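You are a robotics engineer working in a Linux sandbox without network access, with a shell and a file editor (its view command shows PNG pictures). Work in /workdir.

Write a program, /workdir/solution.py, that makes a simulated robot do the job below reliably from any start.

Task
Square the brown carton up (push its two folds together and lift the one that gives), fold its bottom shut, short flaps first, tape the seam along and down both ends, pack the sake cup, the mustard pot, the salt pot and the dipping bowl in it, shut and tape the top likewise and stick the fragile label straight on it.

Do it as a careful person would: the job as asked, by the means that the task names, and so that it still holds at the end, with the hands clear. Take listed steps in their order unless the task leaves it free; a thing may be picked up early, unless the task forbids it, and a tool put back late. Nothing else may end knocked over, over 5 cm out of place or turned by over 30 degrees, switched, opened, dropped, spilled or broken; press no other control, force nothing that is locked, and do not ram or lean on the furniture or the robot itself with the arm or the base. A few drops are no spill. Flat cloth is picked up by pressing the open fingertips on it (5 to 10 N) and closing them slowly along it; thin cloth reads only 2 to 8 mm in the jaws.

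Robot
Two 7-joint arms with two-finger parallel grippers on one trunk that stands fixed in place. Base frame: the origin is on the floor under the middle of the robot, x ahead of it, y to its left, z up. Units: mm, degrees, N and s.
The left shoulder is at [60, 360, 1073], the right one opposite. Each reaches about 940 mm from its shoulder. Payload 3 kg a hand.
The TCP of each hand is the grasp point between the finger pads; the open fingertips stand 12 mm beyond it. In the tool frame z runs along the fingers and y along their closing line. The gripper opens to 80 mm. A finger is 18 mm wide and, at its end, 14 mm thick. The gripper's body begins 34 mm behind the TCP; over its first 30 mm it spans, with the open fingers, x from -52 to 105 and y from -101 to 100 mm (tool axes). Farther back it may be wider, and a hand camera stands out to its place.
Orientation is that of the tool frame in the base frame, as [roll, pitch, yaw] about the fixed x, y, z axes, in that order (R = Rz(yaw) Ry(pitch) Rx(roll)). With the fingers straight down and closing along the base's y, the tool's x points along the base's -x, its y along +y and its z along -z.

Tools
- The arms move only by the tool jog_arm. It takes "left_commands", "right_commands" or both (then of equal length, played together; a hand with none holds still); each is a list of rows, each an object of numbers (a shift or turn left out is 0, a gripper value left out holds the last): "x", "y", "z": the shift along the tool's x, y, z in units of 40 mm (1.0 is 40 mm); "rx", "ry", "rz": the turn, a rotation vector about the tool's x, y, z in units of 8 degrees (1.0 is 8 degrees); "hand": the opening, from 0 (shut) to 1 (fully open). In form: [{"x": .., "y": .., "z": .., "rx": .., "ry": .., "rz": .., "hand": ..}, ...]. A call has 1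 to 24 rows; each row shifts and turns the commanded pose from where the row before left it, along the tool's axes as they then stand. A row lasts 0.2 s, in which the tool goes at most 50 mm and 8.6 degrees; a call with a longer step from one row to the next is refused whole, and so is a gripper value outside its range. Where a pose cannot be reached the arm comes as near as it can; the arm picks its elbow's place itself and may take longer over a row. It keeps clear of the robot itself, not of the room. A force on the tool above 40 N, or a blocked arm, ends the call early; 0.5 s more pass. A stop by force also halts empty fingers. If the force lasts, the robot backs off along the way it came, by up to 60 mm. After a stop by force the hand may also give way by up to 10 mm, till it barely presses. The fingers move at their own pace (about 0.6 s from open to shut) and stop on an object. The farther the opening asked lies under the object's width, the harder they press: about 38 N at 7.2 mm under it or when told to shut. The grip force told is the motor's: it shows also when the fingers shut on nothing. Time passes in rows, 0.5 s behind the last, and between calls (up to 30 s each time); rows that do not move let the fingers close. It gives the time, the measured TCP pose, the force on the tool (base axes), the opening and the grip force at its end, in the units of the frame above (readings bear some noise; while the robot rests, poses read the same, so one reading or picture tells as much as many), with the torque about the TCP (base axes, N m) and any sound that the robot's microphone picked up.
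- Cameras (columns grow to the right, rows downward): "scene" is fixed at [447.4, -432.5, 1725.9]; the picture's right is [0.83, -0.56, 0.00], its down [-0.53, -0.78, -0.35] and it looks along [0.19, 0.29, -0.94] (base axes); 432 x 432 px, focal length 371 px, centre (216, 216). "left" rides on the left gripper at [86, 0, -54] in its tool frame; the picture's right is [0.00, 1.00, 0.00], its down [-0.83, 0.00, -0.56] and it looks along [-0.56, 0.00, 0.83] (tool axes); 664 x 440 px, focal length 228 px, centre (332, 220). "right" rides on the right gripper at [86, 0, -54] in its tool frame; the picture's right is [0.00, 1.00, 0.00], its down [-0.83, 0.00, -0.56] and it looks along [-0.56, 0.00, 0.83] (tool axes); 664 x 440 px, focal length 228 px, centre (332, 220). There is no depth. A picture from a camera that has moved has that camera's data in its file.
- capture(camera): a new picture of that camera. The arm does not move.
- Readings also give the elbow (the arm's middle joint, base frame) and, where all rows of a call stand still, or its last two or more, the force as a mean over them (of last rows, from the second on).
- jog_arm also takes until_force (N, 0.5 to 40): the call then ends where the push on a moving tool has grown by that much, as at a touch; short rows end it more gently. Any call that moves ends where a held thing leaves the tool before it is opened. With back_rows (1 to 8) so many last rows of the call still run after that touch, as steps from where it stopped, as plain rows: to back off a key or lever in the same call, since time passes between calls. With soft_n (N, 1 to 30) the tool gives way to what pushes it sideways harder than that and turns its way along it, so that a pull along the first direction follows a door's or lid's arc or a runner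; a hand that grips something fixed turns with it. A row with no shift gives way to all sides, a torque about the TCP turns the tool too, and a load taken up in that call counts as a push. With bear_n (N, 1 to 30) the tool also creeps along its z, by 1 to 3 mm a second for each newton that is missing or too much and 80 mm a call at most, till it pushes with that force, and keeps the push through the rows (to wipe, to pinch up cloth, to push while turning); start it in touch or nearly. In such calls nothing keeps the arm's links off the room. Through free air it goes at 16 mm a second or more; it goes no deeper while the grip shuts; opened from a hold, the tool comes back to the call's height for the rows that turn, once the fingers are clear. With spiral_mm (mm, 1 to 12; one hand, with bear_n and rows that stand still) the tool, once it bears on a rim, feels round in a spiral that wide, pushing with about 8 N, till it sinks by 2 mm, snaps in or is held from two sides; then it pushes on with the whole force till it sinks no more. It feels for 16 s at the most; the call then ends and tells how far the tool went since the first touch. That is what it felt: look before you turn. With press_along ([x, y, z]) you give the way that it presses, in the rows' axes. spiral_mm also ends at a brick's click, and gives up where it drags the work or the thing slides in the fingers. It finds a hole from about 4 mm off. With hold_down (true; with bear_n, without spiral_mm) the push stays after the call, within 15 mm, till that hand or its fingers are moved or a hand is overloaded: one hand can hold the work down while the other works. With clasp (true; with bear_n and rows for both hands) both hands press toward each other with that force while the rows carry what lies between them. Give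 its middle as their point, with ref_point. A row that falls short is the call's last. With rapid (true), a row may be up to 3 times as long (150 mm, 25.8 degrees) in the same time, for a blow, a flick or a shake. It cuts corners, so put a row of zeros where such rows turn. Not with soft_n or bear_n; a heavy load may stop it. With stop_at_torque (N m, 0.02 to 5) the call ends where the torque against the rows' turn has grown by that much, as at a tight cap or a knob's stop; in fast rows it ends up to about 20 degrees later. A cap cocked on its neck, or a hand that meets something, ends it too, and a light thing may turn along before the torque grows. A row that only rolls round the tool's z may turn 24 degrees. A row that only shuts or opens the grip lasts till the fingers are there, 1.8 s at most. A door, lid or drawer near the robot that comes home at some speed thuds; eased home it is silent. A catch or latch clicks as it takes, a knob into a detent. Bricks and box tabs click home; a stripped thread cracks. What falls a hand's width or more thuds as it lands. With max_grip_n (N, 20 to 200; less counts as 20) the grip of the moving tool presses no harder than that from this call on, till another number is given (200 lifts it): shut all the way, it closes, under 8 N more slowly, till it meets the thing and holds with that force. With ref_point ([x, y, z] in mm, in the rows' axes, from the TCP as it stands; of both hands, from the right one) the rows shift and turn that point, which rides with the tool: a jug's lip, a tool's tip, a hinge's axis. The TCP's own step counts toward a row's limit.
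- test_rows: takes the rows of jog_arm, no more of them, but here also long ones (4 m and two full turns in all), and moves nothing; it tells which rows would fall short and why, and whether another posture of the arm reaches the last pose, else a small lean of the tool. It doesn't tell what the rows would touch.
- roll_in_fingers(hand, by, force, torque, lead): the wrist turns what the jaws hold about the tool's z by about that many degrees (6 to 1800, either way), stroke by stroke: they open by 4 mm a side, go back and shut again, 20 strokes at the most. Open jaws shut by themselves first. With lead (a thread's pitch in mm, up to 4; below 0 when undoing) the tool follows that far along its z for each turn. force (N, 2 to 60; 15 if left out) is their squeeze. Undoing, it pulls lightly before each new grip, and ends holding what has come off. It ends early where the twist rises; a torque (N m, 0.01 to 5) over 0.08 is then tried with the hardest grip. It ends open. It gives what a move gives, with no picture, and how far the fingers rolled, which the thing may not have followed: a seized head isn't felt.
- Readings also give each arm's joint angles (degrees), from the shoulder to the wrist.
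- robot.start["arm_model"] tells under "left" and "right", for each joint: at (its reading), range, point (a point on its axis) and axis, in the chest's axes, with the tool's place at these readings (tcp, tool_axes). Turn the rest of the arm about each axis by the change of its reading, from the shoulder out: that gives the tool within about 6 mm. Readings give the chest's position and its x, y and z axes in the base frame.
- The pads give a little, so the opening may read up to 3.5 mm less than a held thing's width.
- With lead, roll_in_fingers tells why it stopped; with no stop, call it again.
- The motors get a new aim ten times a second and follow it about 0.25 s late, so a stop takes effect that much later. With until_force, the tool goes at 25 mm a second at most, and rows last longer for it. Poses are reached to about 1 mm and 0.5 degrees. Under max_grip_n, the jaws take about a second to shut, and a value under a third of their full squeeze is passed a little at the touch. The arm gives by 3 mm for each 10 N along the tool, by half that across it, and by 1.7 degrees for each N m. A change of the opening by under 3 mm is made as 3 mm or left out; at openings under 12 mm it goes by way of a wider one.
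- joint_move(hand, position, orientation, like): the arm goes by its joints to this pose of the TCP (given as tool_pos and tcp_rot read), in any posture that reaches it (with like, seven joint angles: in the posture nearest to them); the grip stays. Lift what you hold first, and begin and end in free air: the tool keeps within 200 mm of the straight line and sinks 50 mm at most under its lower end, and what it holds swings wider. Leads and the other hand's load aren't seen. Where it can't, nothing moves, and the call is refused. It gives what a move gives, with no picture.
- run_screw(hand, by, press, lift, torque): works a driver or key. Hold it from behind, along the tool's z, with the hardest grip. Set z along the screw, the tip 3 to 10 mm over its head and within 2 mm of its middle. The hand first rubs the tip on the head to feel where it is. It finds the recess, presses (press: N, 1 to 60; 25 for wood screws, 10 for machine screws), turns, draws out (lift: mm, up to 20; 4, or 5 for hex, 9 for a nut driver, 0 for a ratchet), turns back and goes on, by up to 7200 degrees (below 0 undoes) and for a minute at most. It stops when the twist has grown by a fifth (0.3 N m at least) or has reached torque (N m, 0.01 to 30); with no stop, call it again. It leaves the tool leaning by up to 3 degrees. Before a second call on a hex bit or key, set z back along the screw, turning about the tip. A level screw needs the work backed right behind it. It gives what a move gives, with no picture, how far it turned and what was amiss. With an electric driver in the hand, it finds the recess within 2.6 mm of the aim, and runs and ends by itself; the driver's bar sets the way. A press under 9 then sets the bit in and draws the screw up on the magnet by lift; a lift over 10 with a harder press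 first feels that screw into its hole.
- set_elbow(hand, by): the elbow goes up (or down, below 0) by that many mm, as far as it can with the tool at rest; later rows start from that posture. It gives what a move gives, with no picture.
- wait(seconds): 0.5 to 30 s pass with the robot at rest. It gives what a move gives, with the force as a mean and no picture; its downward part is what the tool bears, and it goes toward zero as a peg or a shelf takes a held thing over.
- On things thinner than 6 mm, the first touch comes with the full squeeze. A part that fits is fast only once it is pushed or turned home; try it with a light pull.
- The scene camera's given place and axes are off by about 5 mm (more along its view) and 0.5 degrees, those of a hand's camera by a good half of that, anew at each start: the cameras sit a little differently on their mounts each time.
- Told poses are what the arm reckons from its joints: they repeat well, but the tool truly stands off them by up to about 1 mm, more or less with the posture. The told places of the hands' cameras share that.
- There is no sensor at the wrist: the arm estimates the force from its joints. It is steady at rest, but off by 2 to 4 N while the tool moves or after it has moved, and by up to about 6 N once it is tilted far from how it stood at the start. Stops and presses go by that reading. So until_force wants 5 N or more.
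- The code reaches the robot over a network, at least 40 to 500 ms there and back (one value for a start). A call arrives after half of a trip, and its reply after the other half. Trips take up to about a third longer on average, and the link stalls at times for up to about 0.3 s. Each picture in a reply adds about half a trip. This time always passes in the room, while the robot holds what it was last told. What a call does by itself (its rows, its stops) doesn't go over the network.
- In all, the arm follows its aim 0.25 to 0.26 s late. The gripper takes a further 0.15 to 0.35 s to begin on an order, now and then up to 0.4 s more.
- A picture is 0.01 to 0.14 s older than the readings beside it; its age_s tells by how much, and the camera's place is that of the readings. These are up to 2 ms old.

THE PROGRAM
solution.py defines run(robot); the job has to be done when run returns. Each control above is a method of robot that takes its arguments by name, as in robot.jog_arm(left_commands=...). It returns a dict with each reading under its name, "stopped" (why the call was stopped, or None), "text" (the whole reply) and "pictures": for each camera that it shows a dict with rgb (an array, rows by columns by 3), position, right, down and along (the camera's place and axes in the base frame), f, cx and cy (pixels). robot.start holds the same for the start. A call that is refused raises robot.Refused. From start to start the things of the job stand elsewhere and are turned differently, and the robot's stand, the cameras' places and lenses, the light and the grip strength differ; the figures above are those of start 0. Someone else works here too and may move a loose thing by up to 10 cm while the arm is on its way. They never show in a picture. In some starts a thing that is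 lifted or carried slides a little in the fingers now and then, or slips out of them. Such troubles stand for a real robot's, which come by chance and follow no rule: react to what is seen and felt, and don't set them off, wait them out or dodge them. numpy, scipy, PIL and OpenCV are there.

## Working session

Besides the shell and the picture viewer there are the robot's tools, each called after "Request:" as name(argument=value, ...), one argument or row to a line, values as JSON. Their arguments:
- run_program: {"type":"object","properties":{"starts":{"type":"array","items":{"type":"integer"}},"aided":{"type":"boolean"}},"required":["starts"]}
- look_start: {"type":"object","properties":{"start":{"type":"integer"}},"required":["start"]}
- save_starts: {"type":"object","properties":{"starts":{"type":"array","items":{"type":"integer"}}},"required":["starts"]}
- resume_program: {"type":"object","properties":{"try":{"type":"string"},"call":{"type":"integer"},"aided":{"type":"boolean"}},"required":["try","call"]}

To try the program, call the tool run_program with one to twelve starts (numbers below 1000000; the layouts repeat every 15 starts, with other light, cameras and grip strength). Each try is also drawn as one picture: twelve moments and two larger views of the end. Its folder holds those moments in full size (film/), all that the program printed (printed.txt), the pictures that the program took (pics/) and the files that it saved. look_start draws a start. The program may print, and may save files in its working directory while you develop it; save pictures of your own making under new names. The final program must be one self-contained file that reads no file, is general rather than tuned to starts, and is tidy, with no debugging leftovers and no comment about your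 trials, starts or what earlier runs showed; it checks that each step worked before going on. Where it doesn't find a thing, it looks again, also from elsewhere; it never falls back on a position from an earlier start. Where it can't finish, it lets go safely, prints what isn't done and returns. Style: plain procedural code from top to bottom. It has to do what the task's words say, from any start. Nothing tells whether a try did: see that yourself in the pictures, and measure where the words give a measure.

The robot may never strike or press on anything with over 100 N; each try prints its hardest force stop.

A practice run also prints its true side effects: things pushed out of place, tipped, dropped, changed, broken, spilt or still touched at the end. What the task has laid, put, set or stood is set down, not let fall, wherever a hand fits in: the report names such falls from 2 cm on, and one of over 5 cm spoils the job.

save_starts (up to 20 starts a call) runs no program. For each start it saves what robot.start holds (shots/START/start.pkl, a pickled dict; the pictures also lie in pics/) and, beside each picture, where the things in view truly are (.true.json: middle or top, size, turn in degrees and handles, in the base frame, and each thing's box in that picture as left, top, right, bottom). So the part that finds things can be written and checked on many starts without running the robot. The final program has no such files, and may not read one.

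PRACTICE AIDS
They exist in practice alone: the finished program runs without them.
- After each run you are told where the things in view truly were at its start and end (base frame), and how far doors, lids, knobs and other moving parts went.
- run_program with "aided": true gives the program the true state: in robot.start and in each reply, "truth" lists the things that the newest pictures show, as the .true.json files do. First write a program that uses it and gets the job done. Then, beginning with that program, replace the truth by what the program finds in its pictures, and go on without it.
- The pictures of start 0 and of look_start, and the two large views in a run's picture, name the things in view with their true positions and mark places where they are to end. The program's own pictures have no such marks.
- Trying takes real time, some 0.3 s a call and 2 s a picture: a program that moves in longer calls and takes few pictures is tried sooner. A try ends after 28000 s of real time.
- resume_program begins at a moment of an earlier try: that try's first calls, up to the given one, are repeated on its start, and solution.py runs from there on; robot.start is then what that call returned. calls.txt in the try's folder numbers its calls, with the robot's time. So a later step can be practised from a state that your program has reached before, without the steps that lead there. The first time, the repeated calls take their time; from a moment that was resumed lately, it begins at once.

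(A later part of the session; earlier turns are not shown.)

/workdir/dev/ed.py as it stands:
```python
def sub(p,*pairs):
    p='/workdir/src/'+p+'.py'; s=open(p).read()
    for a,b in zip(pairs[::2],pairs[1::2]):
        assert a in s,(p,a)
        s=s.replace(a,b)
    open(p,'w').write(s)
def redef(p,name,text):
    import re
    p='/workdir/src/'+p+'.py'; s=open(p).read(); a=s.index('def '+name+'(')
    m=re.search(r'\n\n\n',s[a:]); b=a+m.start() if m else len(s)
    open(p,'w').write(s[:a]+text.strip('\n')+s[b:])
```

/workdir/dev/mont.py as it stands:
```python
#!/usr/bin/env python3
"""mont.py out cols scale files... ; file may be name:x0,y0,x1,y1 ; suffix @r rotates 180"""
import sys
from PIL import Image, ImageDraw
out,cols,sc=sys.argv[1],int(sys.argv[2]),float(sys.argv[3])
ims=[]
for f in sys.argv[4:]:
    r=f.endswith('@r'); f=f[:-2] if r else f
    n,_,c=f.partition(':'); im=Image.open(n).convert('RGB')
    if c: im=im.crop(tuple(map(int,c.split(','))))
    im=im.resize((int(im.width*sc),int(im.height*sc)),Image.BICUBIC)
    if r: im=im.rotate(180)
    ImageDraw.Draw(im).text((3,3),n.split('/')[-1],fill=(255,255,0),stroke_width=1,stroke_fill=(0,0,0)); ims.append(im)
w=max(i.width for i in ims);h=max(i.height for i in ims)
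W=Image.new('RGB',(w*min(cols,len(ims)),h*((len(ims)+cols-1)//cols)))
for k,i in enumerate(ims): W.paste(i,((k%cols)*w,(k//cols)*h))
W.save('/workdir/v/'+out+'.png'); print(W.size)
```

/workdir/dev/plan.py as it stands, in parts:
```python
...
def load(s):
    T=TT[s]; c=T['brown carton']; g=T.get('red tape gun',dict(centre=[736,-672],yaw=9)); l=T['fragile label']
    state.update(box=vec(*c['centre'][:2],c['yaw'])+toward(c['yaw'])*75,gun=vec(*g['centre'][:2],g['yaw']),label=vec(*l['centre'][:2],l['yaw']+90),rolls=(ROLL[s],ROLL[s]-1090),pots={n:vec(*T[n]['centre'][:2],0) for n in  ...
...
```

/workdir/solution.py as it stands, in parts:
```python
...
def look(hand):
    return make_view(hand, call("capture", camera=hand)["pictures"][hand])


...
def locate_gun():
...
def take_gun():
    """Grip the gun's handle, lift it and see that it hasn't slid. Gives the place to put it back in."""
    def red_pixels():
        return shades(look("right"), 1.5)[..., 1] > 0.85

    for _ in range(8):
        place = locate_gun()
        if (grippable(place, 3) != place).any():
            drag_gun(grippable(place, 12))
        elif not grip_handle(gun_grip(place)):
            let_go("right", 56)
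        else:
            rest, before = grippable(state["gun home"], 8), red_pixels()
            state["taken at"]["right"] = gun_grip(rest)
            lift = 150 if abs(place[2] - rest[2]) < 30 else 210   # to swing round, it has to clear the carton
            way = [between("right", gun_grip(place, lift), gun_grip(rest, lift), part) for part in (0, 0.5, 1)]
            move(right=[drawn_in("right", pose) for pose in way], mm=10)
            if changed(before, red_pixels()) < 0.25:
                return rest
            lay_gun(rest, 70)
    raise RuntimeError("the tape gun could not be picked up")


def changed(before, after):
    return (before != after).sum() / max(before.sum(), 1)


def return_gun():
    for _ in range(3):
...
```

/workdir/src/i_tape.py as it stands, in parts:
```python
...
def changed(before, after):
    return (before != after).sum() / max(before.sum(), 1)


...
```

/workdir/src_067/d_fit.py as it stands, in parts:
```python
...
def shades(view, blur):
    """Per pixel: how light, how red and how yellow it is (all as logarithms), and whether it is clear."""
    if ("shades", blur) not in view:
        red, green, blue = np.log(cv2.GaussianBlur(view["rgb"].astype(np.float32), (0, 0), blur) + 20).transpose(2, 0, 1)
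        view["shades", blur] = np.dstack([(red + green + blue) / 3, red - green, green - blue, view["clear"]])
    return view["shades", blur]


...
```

```bash
cd /workdir; cat > dev/sl.py <<'EOF'
import sys,glob,json,numpy as np,cv2
from PIL import Image
src=''.join(open(f).read() for f in sorted(glob.glob('/workdir/src/[a-y]_*.py')))
exec(src)
for run in sys.argv[1:]:
    prev=None
    for f in sorted(glob.glob(f'/workdir/runs/{run}/pics/*_right.png')):
        rgb=np.array(Image.open(f).convert('RGB'))
        s=shades({'rgb':rgb},1.5)
        if np.median(s[280:340,300:360,1])>0.4 and np.median(s[100:250,280:380,1])>0.3:
            j=json.load(open(f[:-4]+'.json'))
            print(f[-13:], np.round(j.get('position')), np.round(np.median(s[280:340,300:360],axis=(0,1)),2))
EOF
python3 dev/sl.py 071_start3 071_start14 | head -40; sed -n '/^def shades/,/^def outline/p' src/d_fit.py
```

```text
def shades(view, blur):
    """Per pixel: how light, how red and how yellow it is (all as logarithms), and whether it is clear."""
    if ("shades", blur) not in view:
        red, green, blue = np.log(cv2.GaussianBlur(view["rgb"].astype(np.float32), (0, 0), blur) + 20).transpose(2, 0, 1)
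        view["shades", blur] = np.dstack([(red + green + blue) / 3, red - green, green - blue, view["clear"]])
    return view["shades", blur]


def sample(view, points, blur=0.7):
    pixels = np.clip(project(view, points), -9, 9999).astype(np.float32)
    values = cv2.remap(shades(view, blur), pixels.reshape(len(pixels), -1, 2), None, cv2.INTER_LINEAR)
    return values.reshape(*points.shape[:-1], 4)


def outline(corners, spacing, contrast, closed=True):Traceback (most recent call last):
  File "/workdir/dev/sl.py", line 9, in <module>
    s=shades({'rgb':rgb},1.5)
  File "<string>", line 299, in shades
KeyError: 'clear'
```

```bash
cd /workdir; sed -i "s/shades({'rgb':rgb},1.5)/shades({'rgb':rgb,'clear':np.ones(rgb.shape[:2],np.uint8)},1.5)/" dev/sl.py; python3 dev/sl.py 071_start3 071_start14 | head -40
```

```text
252_right.png [ 612. -502.  795.] [4.59 0.61 0.05 1.  ]
255_right.png [ 612. -508.  945.] [4.41 0.78 0.08 1.  ]
266_right.png [ 612. -508.  795.] [4.59 0.6  0.05 1.  ]
268_right.png [ 612. -508.  946.] [4.35 0.8  0.08 1.  ]
280_right.png [ 613. -508.  796.] [4.51 0.62 0.05 1.  ]
282_right.png [ 611. -507.  946.] [4.34 0.8  0.08 1.  ]
294_right.png [ 613. -508.  796.] [4.58 0.6  0.05 1.  ]
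296_right.png [ 612. -508.  946.] [4.34 0.78 0.08 1.  ]
308_right.png [ 612. -508.  796.] [4.56 0.6  0.05 1.  ]
310_right.png [ 612. -508.  946.] [4.39 0.81 0.08 1.  ]
321_right.png [ 612. -507.  795.] [4.54 0.58 0.05 1.  ]
324_right.png [ 612. -507.  945.] [4.32 0.77 0.07 1.  ]
335_right.png [ 614. -506.  796.] [4.54 0.61 0.05 1.  ]
337_right.png [ 612. -508.  945.] [4.31 0.78 0.08 1.  ]
158_right.png [ 764. -581.  795.] [4.68 0.66 0.04 1.  ]
161_right.png [ 767. -582.  945.] [4.34 0.7  0.03 1.  ]
173_right.png [ 768. -582.  796.] [4.7  0.66 0.04 1.  ]
175_right.png [ 768. -581.  946.] [4.41 0.71 0.03 1.  ]
187_right.png [ 768. -581.  796.] [4.73 0.65 0.04 1.  ]
189_right.png [ 767. -581.  946.] [4.32 0.69 0.03 1.  ]
201_right.png [ 768. -581.  797.] [4.63 0.67 0.04 1.  ]
203_right.png [ 767. -583.  947.] [4.41 0.71 0.04 1.  ]
215_right.png [ 768. -581.  797.] [4.71 0.67 0.04 1.  ]
218_right.png [ 767. -582.  947.] [4.38 0.71 0.04 1.  ]
229_right.png [ 768. -581.  795.] [4.72 0.65 0.03 1.  ]
232_right.png [ 768. -582.  946.] [4.49 0.7  0.03 1.  ]
243_right.png [ 768. -583.  796.] [4.71 0.65 0.04 1.  ]
246_right.png [ 768. -582.  946.] [4.38 0.69 0.03 1.  ]
```

```bash
cd /workdir; python3 dev/mont.py a 2 1.6 runs/071_start3/pics/252_right.png:180,240,484,440 runs/071_start3/pics/255_right.png:180,240,484,440 runs/071_start14/pics/158_right.png:180,240,484,440 runs/071_start14/pics/161_right.png:180,240,484,440; grep -il "slid\|slip" runs/06[5-7]_start*/*.txt | head; ls runs/067_start26
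```

```text
(972, 640)
runs/065_start15/log.txt
runs/065_start21/printed.txt
runs/065_start24/log.txt
runs/065_start25/log.txt
runs/065_start26/log.txt
runs/065_start27/log.txt
runs/065_start28/log.txt
runs/065_start29/log.txt
runs/065_start8/log.txt
runs/066_start19/log.txt
at_close_bottom.pkl
at_make_room.pkl
at_square_up.pkl
at_stand_up.pkl
at_survey.pkl
at_tape_bottom.pkl
calls.txt
dev.pkl
film
film.png
log.txt
pics
printed.txt
solution.py
```

View /workdir/v/a.png

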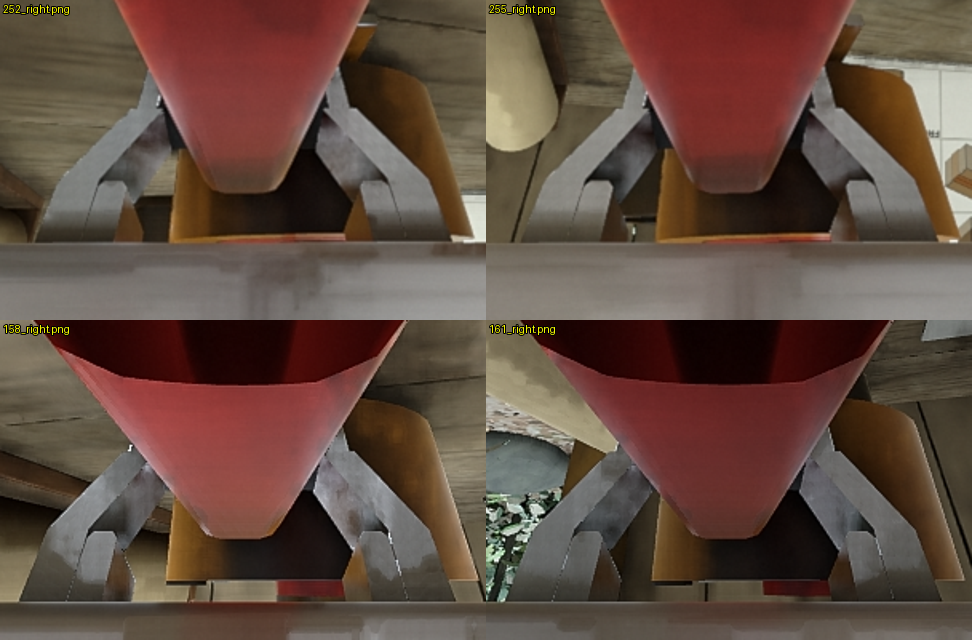

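```bash
cd /workdir; cat > dev/sl.py <<'EOF'
import sys,glob,json,numpy as np,cv2
from PIL import Image
src=''.join(open(f).read() for f in sorted(glob.glob('/workdir/src/[a-y]_*.py')))
exec(src)
def m(run,n,t):
    rgb=np.array(Image.open(f'/workdir/runs/{run}/pics/{n:03d}_right.png').convert('RGB'))
    s=shades({'rgb':rgb,'clear':np.ones(rgb.shape[:2],np.uint8)},1.5)[280:380,200:460]
    return s[...,1]-s[...,2]>t
for run,pairs in (('071_start3',((252,255),(266,268),(280,282),(252,266))),('071_start14',((158,161),(173,175),(187,189),(158,201)))):
    for a,b in pairs:
        print(run,a,[round(changed(m(run,a,t),m(run,b,t)),3) for t in (0.1,0.15,0.2,0.3)], m(run,a,0.15).sum())
EOF
python3 dev/sl.py; C=1 N=70 W=170 dev/lg 067_start26 98 111
```

```text
071_start3 252 [np.float64(0.179), np.float64(0.143), np.float64(0.096), np.float64(0.085)] 5913
071_start3 266 [np.float64(0.157), np.float64(0.125), np.float64(0.086), np.float64(0.068)] 5869
071_start3 280 [np.float64(0.153), np.float64(0.145), np.float64(0.133), np.float64(0.083)] 5601
071_start3 252 [np.float64(0.061), np.float64(0.059), np.float64(0.046), np.float64(0.037)] 5913
071_start14 158 [np.float64(0.03), np.float64(0.05), np.float64(0.068), np.float64(0.065)] 10879
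071_start14 173 [np.float64(0.07), np.float64(0.047), np.float64(0.05), np.float64(0.05)] 9487
071_start14 187 [np.float64(0.079), np.float64(0.092), np.float64(0.072), np.float64(0.04)] 9673
071_start14 158 [np.float64(0.203), np.float64(0.228), np.float64(0.211), np.float64(0.195)] 10879
t0 1798786473.0670123
== survey 0
1 survey:9 L[0,-1,-1]w80 R[1,0,1]w80 C[687,-265,742]/-99/0 lw=2 bowl[711,185,757] labe[899,46,815]/-91 feed[925,46,777]/-91 must[824,-88,761] cup[650,71,760] salt[781,-2,
11 survey:9 L[-1,-1,0]w80 R[0,-1,2]w80 gun[751,-641,769]/30
find_flat [] -> [ 675.1 -338.6 -99.1 0. ]
find_gun [] -> [ 752.9 -639.4 30.4]
find_label [] -> [899.5 46.5 -0.8]
find_pot ['dipping bowl'] -> [711.2 186.2 0. ]
find_pot ['salt pot'] -> [780. -1. 0.]
find_pot ['sake cup'] -> [649.8 72. 0. ]
find_pot ['mustard pot'] -> [823.5 -86.5 0. ]
== make_room 13
15 pick_pot:5 R[1,0,0]w80 leaf[1052,-299,873]/-95
find_pot ['mustard pot'] -> [826.2 -87.5 0. ]
20 pick_pot:15 R[0,-2,0]w54 must[818,-88,821]
OFF right [-0.9 -0.7 -2.3]
pick_pot ['mustard pot'] -> True
21 shift_pot:7 R[0,1,-1]w54 must[754,92,821] croc[1170,100,814]/-90
22 shift_pot:8 R[-1,0,0]w54 must[757,95,771]
23 shift_pot:9 R[-1,0,-1]w54 must[758,95,763]
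24 leave_pot:1 R[-1,0,0]w70 must[758,95,761]
find_flat [] -> [ 675.1 -338.2 -99. 0. ]
30 drag:9 R[0,-1,2]w40 TOUCH8
31 drag:10 R[2,-1,7]w40 C[642,-233,742]/-99/0
OFF right [ 1.6 -0.5 3.7]
find_flat [] -> [ 630.6 -307.1 -98.6 0. ]
find_flat [] -> [ 630.4 -306.8 -98.5 0. ]
== square_up 36
40 feel_table:2 L[1,1,0]w50 TOUCH9
feel_table ['left'] -> 740.0
42 feel_table:2 R[-1,0,2]w50 TOUCH11
feel_table ['right'] -> 740.1
45 square_up:11 L[5,28,4]w50 R[-3,-25,-1]w49 C[641,-238,742]/-99/0
OFF left [ 5.7 13. -0.5]
OFF right [ -2. -11. 1.6]
46 square_up:13 L[3,3,-1]w50 R[-1,-3,-1]w50 C[636,-261,815]/-98/45 lw=90
47 square_up:14 L[2,-1,-2]w50 R[0,-1,0]w50 C[615,-223,815]/-40/45 lw=91
48 square_up:14 L[2,1,0]w50 R[1,-1,1]w50 C[618,-223,815]/-25/45 lw=90
49 square_up:15 L[1,0,0]w50 R[1,-1,-1]w50 C[647,-237,838]/-25/67 lw=134
50 square_up:16 L[2,0,0]w50 R[1,0,-1]w50 C[648,-237,838]/-25/67 lw=135
51 square_up:19 L[3,-1,1]w50 R[1,1,1]w50 C[631,-229,828]/-25/56 lw=112
52 square_up:19 L[2,0,2]w50 R[0,0,0]w50 C[625,-227,817]/-25/46 lw=102
53 square_up:19 L[0,2,2]w50 R[0,-2,1]w50 C[628,-229,801]/-25/35
54 square_up:19 L[1,-1,0]w50 R[0,0,-1]w50 C[634,-231,785]/-25/25 lw=101
55 square_up:19 L[2,-1,0]w50 R[0,-1,-2]w50 C[655,-241,766]/-25/13 lw=104
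56 square_up:19 L[0,-2,-2]w50 R[0,-1,0]w50 C[684,-255,752]/-25/6 lw=108
57 square_up:21 L[2,-2,0]w50 R[-1,0,0]w50 C[684,-255,742]/-25/0 lw=93
58 square_up:22 L[2,0,-1]w50 R[-1,0,0]w50 lw=92
== stand_up 58
66 stand_up:20 R[0,0,1]w4 C[600,-202,866]/-85/82 lw=88
67 stand_up:20 R[-1,0,0]w4 C[595,-176,868]/-90/89
68 stand_up:21 R[0,-1,1]w4 TOUCH4 C[595,-175,868]/-90/90
69 stand_up:23 R[-1,-1,0]w40 C[595,-174,866]/-90/90 lw=87
== close_bottom 70
find_box [] -> (([ 671.8, -177.6, -89.9]), (0.579866524941517)) true [ 671.5 -177. -90. ]
75 fold_short_flaps:14 L[1,5,3]w80 R[-1,-3,4]w80 C[595,-175,866]/-91/90 lb=34 lw=88 rb=34
OFF left [ 0.7 -0.2 2.9]
76 fold_short_flaps:17 L[1,-4,2]w80 R[-1,5,3]w80 C[594,-175,866]/-90/90 lb=144 lw=89 rb=145
OFF left [-1. -3.9 1.3]
OFF right [-0.6 3.8 0.5]
77 fold_short_flaps:18 L[1,-4,2]w80 R[-1,3,2]w80 C[595,-176,866]/-90/90 lb=145 rb=146
78 fold_short_flaps:19 L[0,0,-1]w80 R[0,0,0]w80 lb=88 rb=89
find_box [] -> (([ 672.1, -178. , -90.3]), (0.5592908506692805)) true [ 672. -177.5 -90. ]
85 turn_box:18 R[-1,-1,0]w4 C[596,-176,866]/-90/90
86 turn_box:20 R[-1,1,2]w3 C[646,-251,867]/-20/90 lw=87
87 turn_box:23 R[0,0,1]w80 C[645,-252,866]/-20/90
find_box [] -> (([ 672.6, -178.2, -20. ]), (0.6383606115243848)) true [ 674.5 -181. -20. ]
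93 fold_long_flaps:4 L[6,2,6]w70 R[-2,-3,9]w70 C[646,-250,866]/-20/90
OFF left [2. 0.9 3.9]
OFF right [ 0.3 -2.3 3.3]
```

```bash
cd /workdir; grep -n -i "joint 6" runs/071_start12/log.txt runs/071_start12/printed.txt | cut -c1-700 | head -3; grep -h -o -i "[^.]*out of reach[^.]*\.[^.]*\.[^.]*\." runs/0[3-7]*/log.txt | cut -c1-260 | sort | uniq -c | sort -rn | head -8; C=1 N=70 W=170 dev/lg 067_start26 | tail -22
```

```text
runs/071_start12/log.txt:187:141 put_pot:1 L[-1,2,-1]w54 left hand out of reach, approached as far as the arm can: row 6 (row 6: joint 6 at its end (1 is at the shoulder); short by 1.0 mm lw=88 bowl[699,278,978]t87
== stand_up 58
66 stand_up:20 R[0,0,1]w4 C[600,-202,866]/-85/82 lw=88
67 stand_up:20 R[-1,0,0]w4 C[595,-176,868]/-90/89
68 stand_up:21 R[0,-1,1]w4 TOUCH4 C[595,-175,868]/-90/90
69 stand_up:23 R[-1,-1,0]w40 C[595,-174,866]/-90/90 lw=87
== close_bottom 70
find_box [] -> (([ 671.8, -177.6, -89.9]), (0.579866524941517)) true [ 671.5 -177. -90. ]
75 fold_short_flaps:14 L[1,5,3]w80 R[-1,-3,4]w80 C[595,-175,866]/-91/90 lb=34 lw=88 rb=34
OFF left [ 0.7 -0.2 2.9]
76 fold_short_flaps:17 L[1,-4,2]w80 R[-1,5,3]w80 C[594,-175,866]/-90/90 lb=144 lw=89 rb=145
OFF left [-1. -3.9 1.3]
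OFF right [-0.6 3.8 0.5]
77 fold_short_flaps:18 L[1,-4,2]w80 R[-1,3,2]w80 C[595,-176,866]/-90/90 lb=145 rb=146
78 fold_short_flaps:19 L[0,0,-1]w80 R[0,0,0]w80 lb=88 rb=89
find_box [] -> (([ 672.1, -178. , -90.3]), (0.5592908506692805)) true [ 672. -177.5 -90. ]
85 turn_box:18 R[-1,-1,0]w4 C[596,-176,866]/-90/90
86 turn_box:20 R[-1,1,2]w3 C[646,-251,867]/-20/90 lw=87
87 turn_box:23 R[0,0,1]w80 C[645,-252,866]/-20/90
find_box [] -> (([ 672.6, -178.2, -20. ]), (0.6383606115243848)) true [ 674.5 -181. -20. ]
93 fold_long_flaps:4 L[6,2,6]w70 R[-2,-3,9]w70 C[646,-250,866]/-20/90
OFF left [2. 0.9 3.9]
OFF right [ 0.3 -2.3 3.3]
```

```bash
cd /workdir; sed -n 185,189p runs/071_start12/log.txt | cut -c1-400; sed -n 140,143p runs/071_start12/calls.txt | cut -c1-300; cat dev/harness.py | head -90
```

```text
   pick_pot ['dipping bowl'] -> True
140 put_pot:1 L[-2,1,1]w54  lw=88 bowl[689,277,975]t73
141 put_pot:1 L[-1,2,-1]w54 left hand out of reach, approached as far as the arm can: row 6 (row 6: joint 6 at its end (1 is at the shoulder); short by 1.0 mm lw=88 bowl[699,278,978]t87
run:1697 lay_pots:1611 put_pot:731 travel:658 move_one:202 move:1674 move:193 require:122
142 run:14 cap left C[577,-237,866]/-73/90 lw=88
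140 406.2 s jog_arm
141 408.4 s jog_arm
142 408.6 s capture
143 409.0 s capture


# ================================================================ development harness
import pickle, base64, sys, traceback
D={'n':0,'T':{},'log':[],'views':[]}
def _truth():
    T=D['T']; seen=D.get('seen',()); s=''
    for n,t in sorted(T.items()):
        if n not in seen: continue
        if n=='brown carton': s+=f" C{[int(a) for a in t['centre']]}/{t['yaw']:.0f}/{t['tilt']}".replace(', ',',')
        elif n.startswith('brown carton'):
            if 'now' in t and abs(t['now'])>1.5 and not ('bottom' in n and abs(t['now']-90)<1) and n[13:] not in('back wall','right wall'): s+=' '+''.join(w[0] for w in n.split()[2:4])+f"={t['now']:.0f}"
        elif 'centre' in t:
            k=(tuple(t['centre']),t.get('tilt'))
            if D.get('last',{}).get(n)!=k: s+=f" {n.split()[-1 if 'pot' not in n else 0][:4]}{[int(a) for a in t['centre']]}".replace(', ',',')+(f"/{t['yaw']:.0f}" if n not in POTS else '')+(f"t{t['tilt']}" if t.get('tilt') else '')
            D.setdefault('last',{})[n]=k
    return s
def _true_box():
    T=D['T']; c=T['brown carton']; yaw=(c['yaw']+135)%180-135
    for a,b in (('brown carton','brown carton back wall'),('brown carton left wall','brown carton right wall')):
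        if a in D['seen2'] and b in D['seen2']: return vec(*(vec(*T[a]['centre'])+T[b]['centre'])[:2]/2,yaw)
def say(*a): D['log'].append(' '.join(str(x) for x in a)); open('log.txt','a').write(D['log'][-1]+'\n')
_call=call
def call(name,**kw):
    r=_call(name,**kw); D['n']+=1
    tr=[t for t in r.get('truth',[]) or [] if isinstance(t,dict)]
    for t in tr: D['T'][t['name']]=t
    D['seen2']=set(D.get('seen',()))|{t['name'] for t in tr}; D['seen']={t['name'] for t in tr}
    f=sys._getframe(1)
    while f.f_code.co_name in ('move','<dictcomp>','move_one','move_both','travel','look','<listcomp>','shut','let_go'): f=f.f_back
    s=f"{D['n']} {f.f_code.co_name}:{f.f_lineno-f.f_code.co_firstlineno}"
    if name=='capture': s+=' cap '+kw['camera']
    else:
        for h in HANDS:
            if h+'_commands' in kw or name!='jog_arm': s+=f" {h[0].upper()}{np.round(force(h)).astype(int).tolist()}w{width(h):.0f}".replace(', ',',')
        s+=' '+' '.join(l[:130] for l in r['text'].split('\n') if not (l.startswith(('time_s','left_','right_','chest','stops so')) or 'joints allow' in l or 'picture' in l))
        D.setdefault('q',[]).append((D['n'],f.f_code.co_name,*[state['reading'][h+'_joint angles'] for h in HANDS],*[width(h) for h in HANDS]))
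    for h in HANDS:
        p,R,_=measured(h); rel=None
        if state['reading'][h+'_grasp_force']>8:
            for t in tr:
                if 'carton' not in t['name'] and 'feeder' not in t['name'] and 'centre' in t and np.linalg.norm(t['centre']-p)<(25 if t['name'] in POTS else 70):
                    rel=R.T@(t['centre']-p); old=D.get('rel'+h)
                    if old is not None and np.linalg.norm(rel-old)>2.2: s+=f" SLID {t['name']} {rel-old} stop"
        if rel is not None or state['reading'][h+'_grasp_force']<8: D['rel'+h]=rel
    say(s+_truth()); return r
_move=move
def move(left=None,right=None,**k):
    r=_move(left,right,**k)
    for h,w in zip(HANDS,(left,right)):
        e=measured(h)[0]-aim(h)[0]
        if w is not None and np.linalg.norm(e)>2.5: say(f"   OFF {h} {e}")
    return r
def _wrap(name):
    g=globals()[name]
    def w(*a,**k):
        r=g(*a,**k); s=f"   {name} {[x for x in a if isinstance(x,str)]} -> {r}"
        if name=='find_box' and 'brown carton' in D['T']: s+=f" true {_true_box()}"
        say(s.replace('array','').replace('np.float64','').replace('np.float32','')); return r
    globals()[name]=w
np.set_printoptions(precision=1,suppress=True,linewidth=200)
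for _n in WATCH: _wrap(_n)
def run(robot):
    import time; say('t0',time.time())
    state.update(robot=robot,reading=robot.start,heard='',mount={}); state['taken at']={}; state['shifted']=[]
    state['aim']={h:measured(h) for h in HANDS}
    if SAVED: d=min((pickle.loads(base64.b64decode(x)) for x in SAVED),key=lambda d:sum(np.linalg.norm(d.get('now',d['aim'])[h][0]-measured(h)[0])*(1 if h=='right' or 'now' in d else .1) for h in HANDS)); say('picked',d['n']); D['n']=d.pop('n'); state.update(d)
    names=[s.__name__ for s in STEPS]
    try:
        for n in (ONLY or names[names.index(FIRST or names[0]):names.index(LAST or names[-1])+1]):
            pickle.dump(dict({k:v for k,v in state.items() if k not in('robot','reading')},n=D['n'],now={h:measured(h) for h in HANDS}),open(f'at_{n}.pkl','wb'))
            say('==',n,D['n']); globals()[n]()
        pickle.dump(dict({k:v for k,v in state.items() if k not in('robot','reading')},n=D['n'],now={h:measured(h) for h in HANDS}),open(f'at_end.pkl','wb'))
        print('OK to',n,D['n'])
    except Exception as e:
        print('FAILED in',n,D['n'],repr(e)[:200]); say(' '.join(f'{f.name}:{f.lineno}' for f in traceback.extract_tb(e.__traceback__)))
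        for c in ('left','right','scene'): call('capture',camera=c)
    pickle.dump(D,open('dev.pkl','wb'))
```

```bash
cd /workdir/dev; cat > /tmp/e.py <<'EOF'
from ed import *
sub('i_tape','''    """Grip the gun's handle, lift it and see that it hasn't slid. Gives the place to put it back in."""
    def red_pixels():
        return shades(look("right"), 1.5)[..., 1] > 0.85

    for _ in range(8):
        place = locate_gun()''','''    """Grip the gun's handle and lift it, anew if it slides in the fingers. Gives the place to put it back in."""
    def handle_pixels():
        shade = shades(look("right"), 1.5)[280:380, 200:460]
        return shade[..., 1] - shade[..., 2] > 0.3

    for attempt in range(8):
        place = locate_gun()''',
'8), red_pixels()','8), handle_pixels()',
'''            if changed(before, red_pixels()) < 0.25:''','''            if attempt > 2 or (before != handle_pixels()).sum() < 0.25 * before.sum():''',
'''def changed(before, after):
    return (before != after).sum() / max(before.sum(), 1)


''','')
EOF
PYTHONPATH=. python3 /tmp/e.py; cd ..; cat src/[a-y]_*.py > solution.py; python3 -m pyflakes solution.py 2>&1 | head; awk 'length>130' solution.py | wc -l; awk '{print length}' solution.py | sort -n | tail -3; python3 -c "import solution"; wc solution.py
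```

```text
python3.13: No module named pyflakes
11
138
141
145
 1581 10077 75738 solution.py
```

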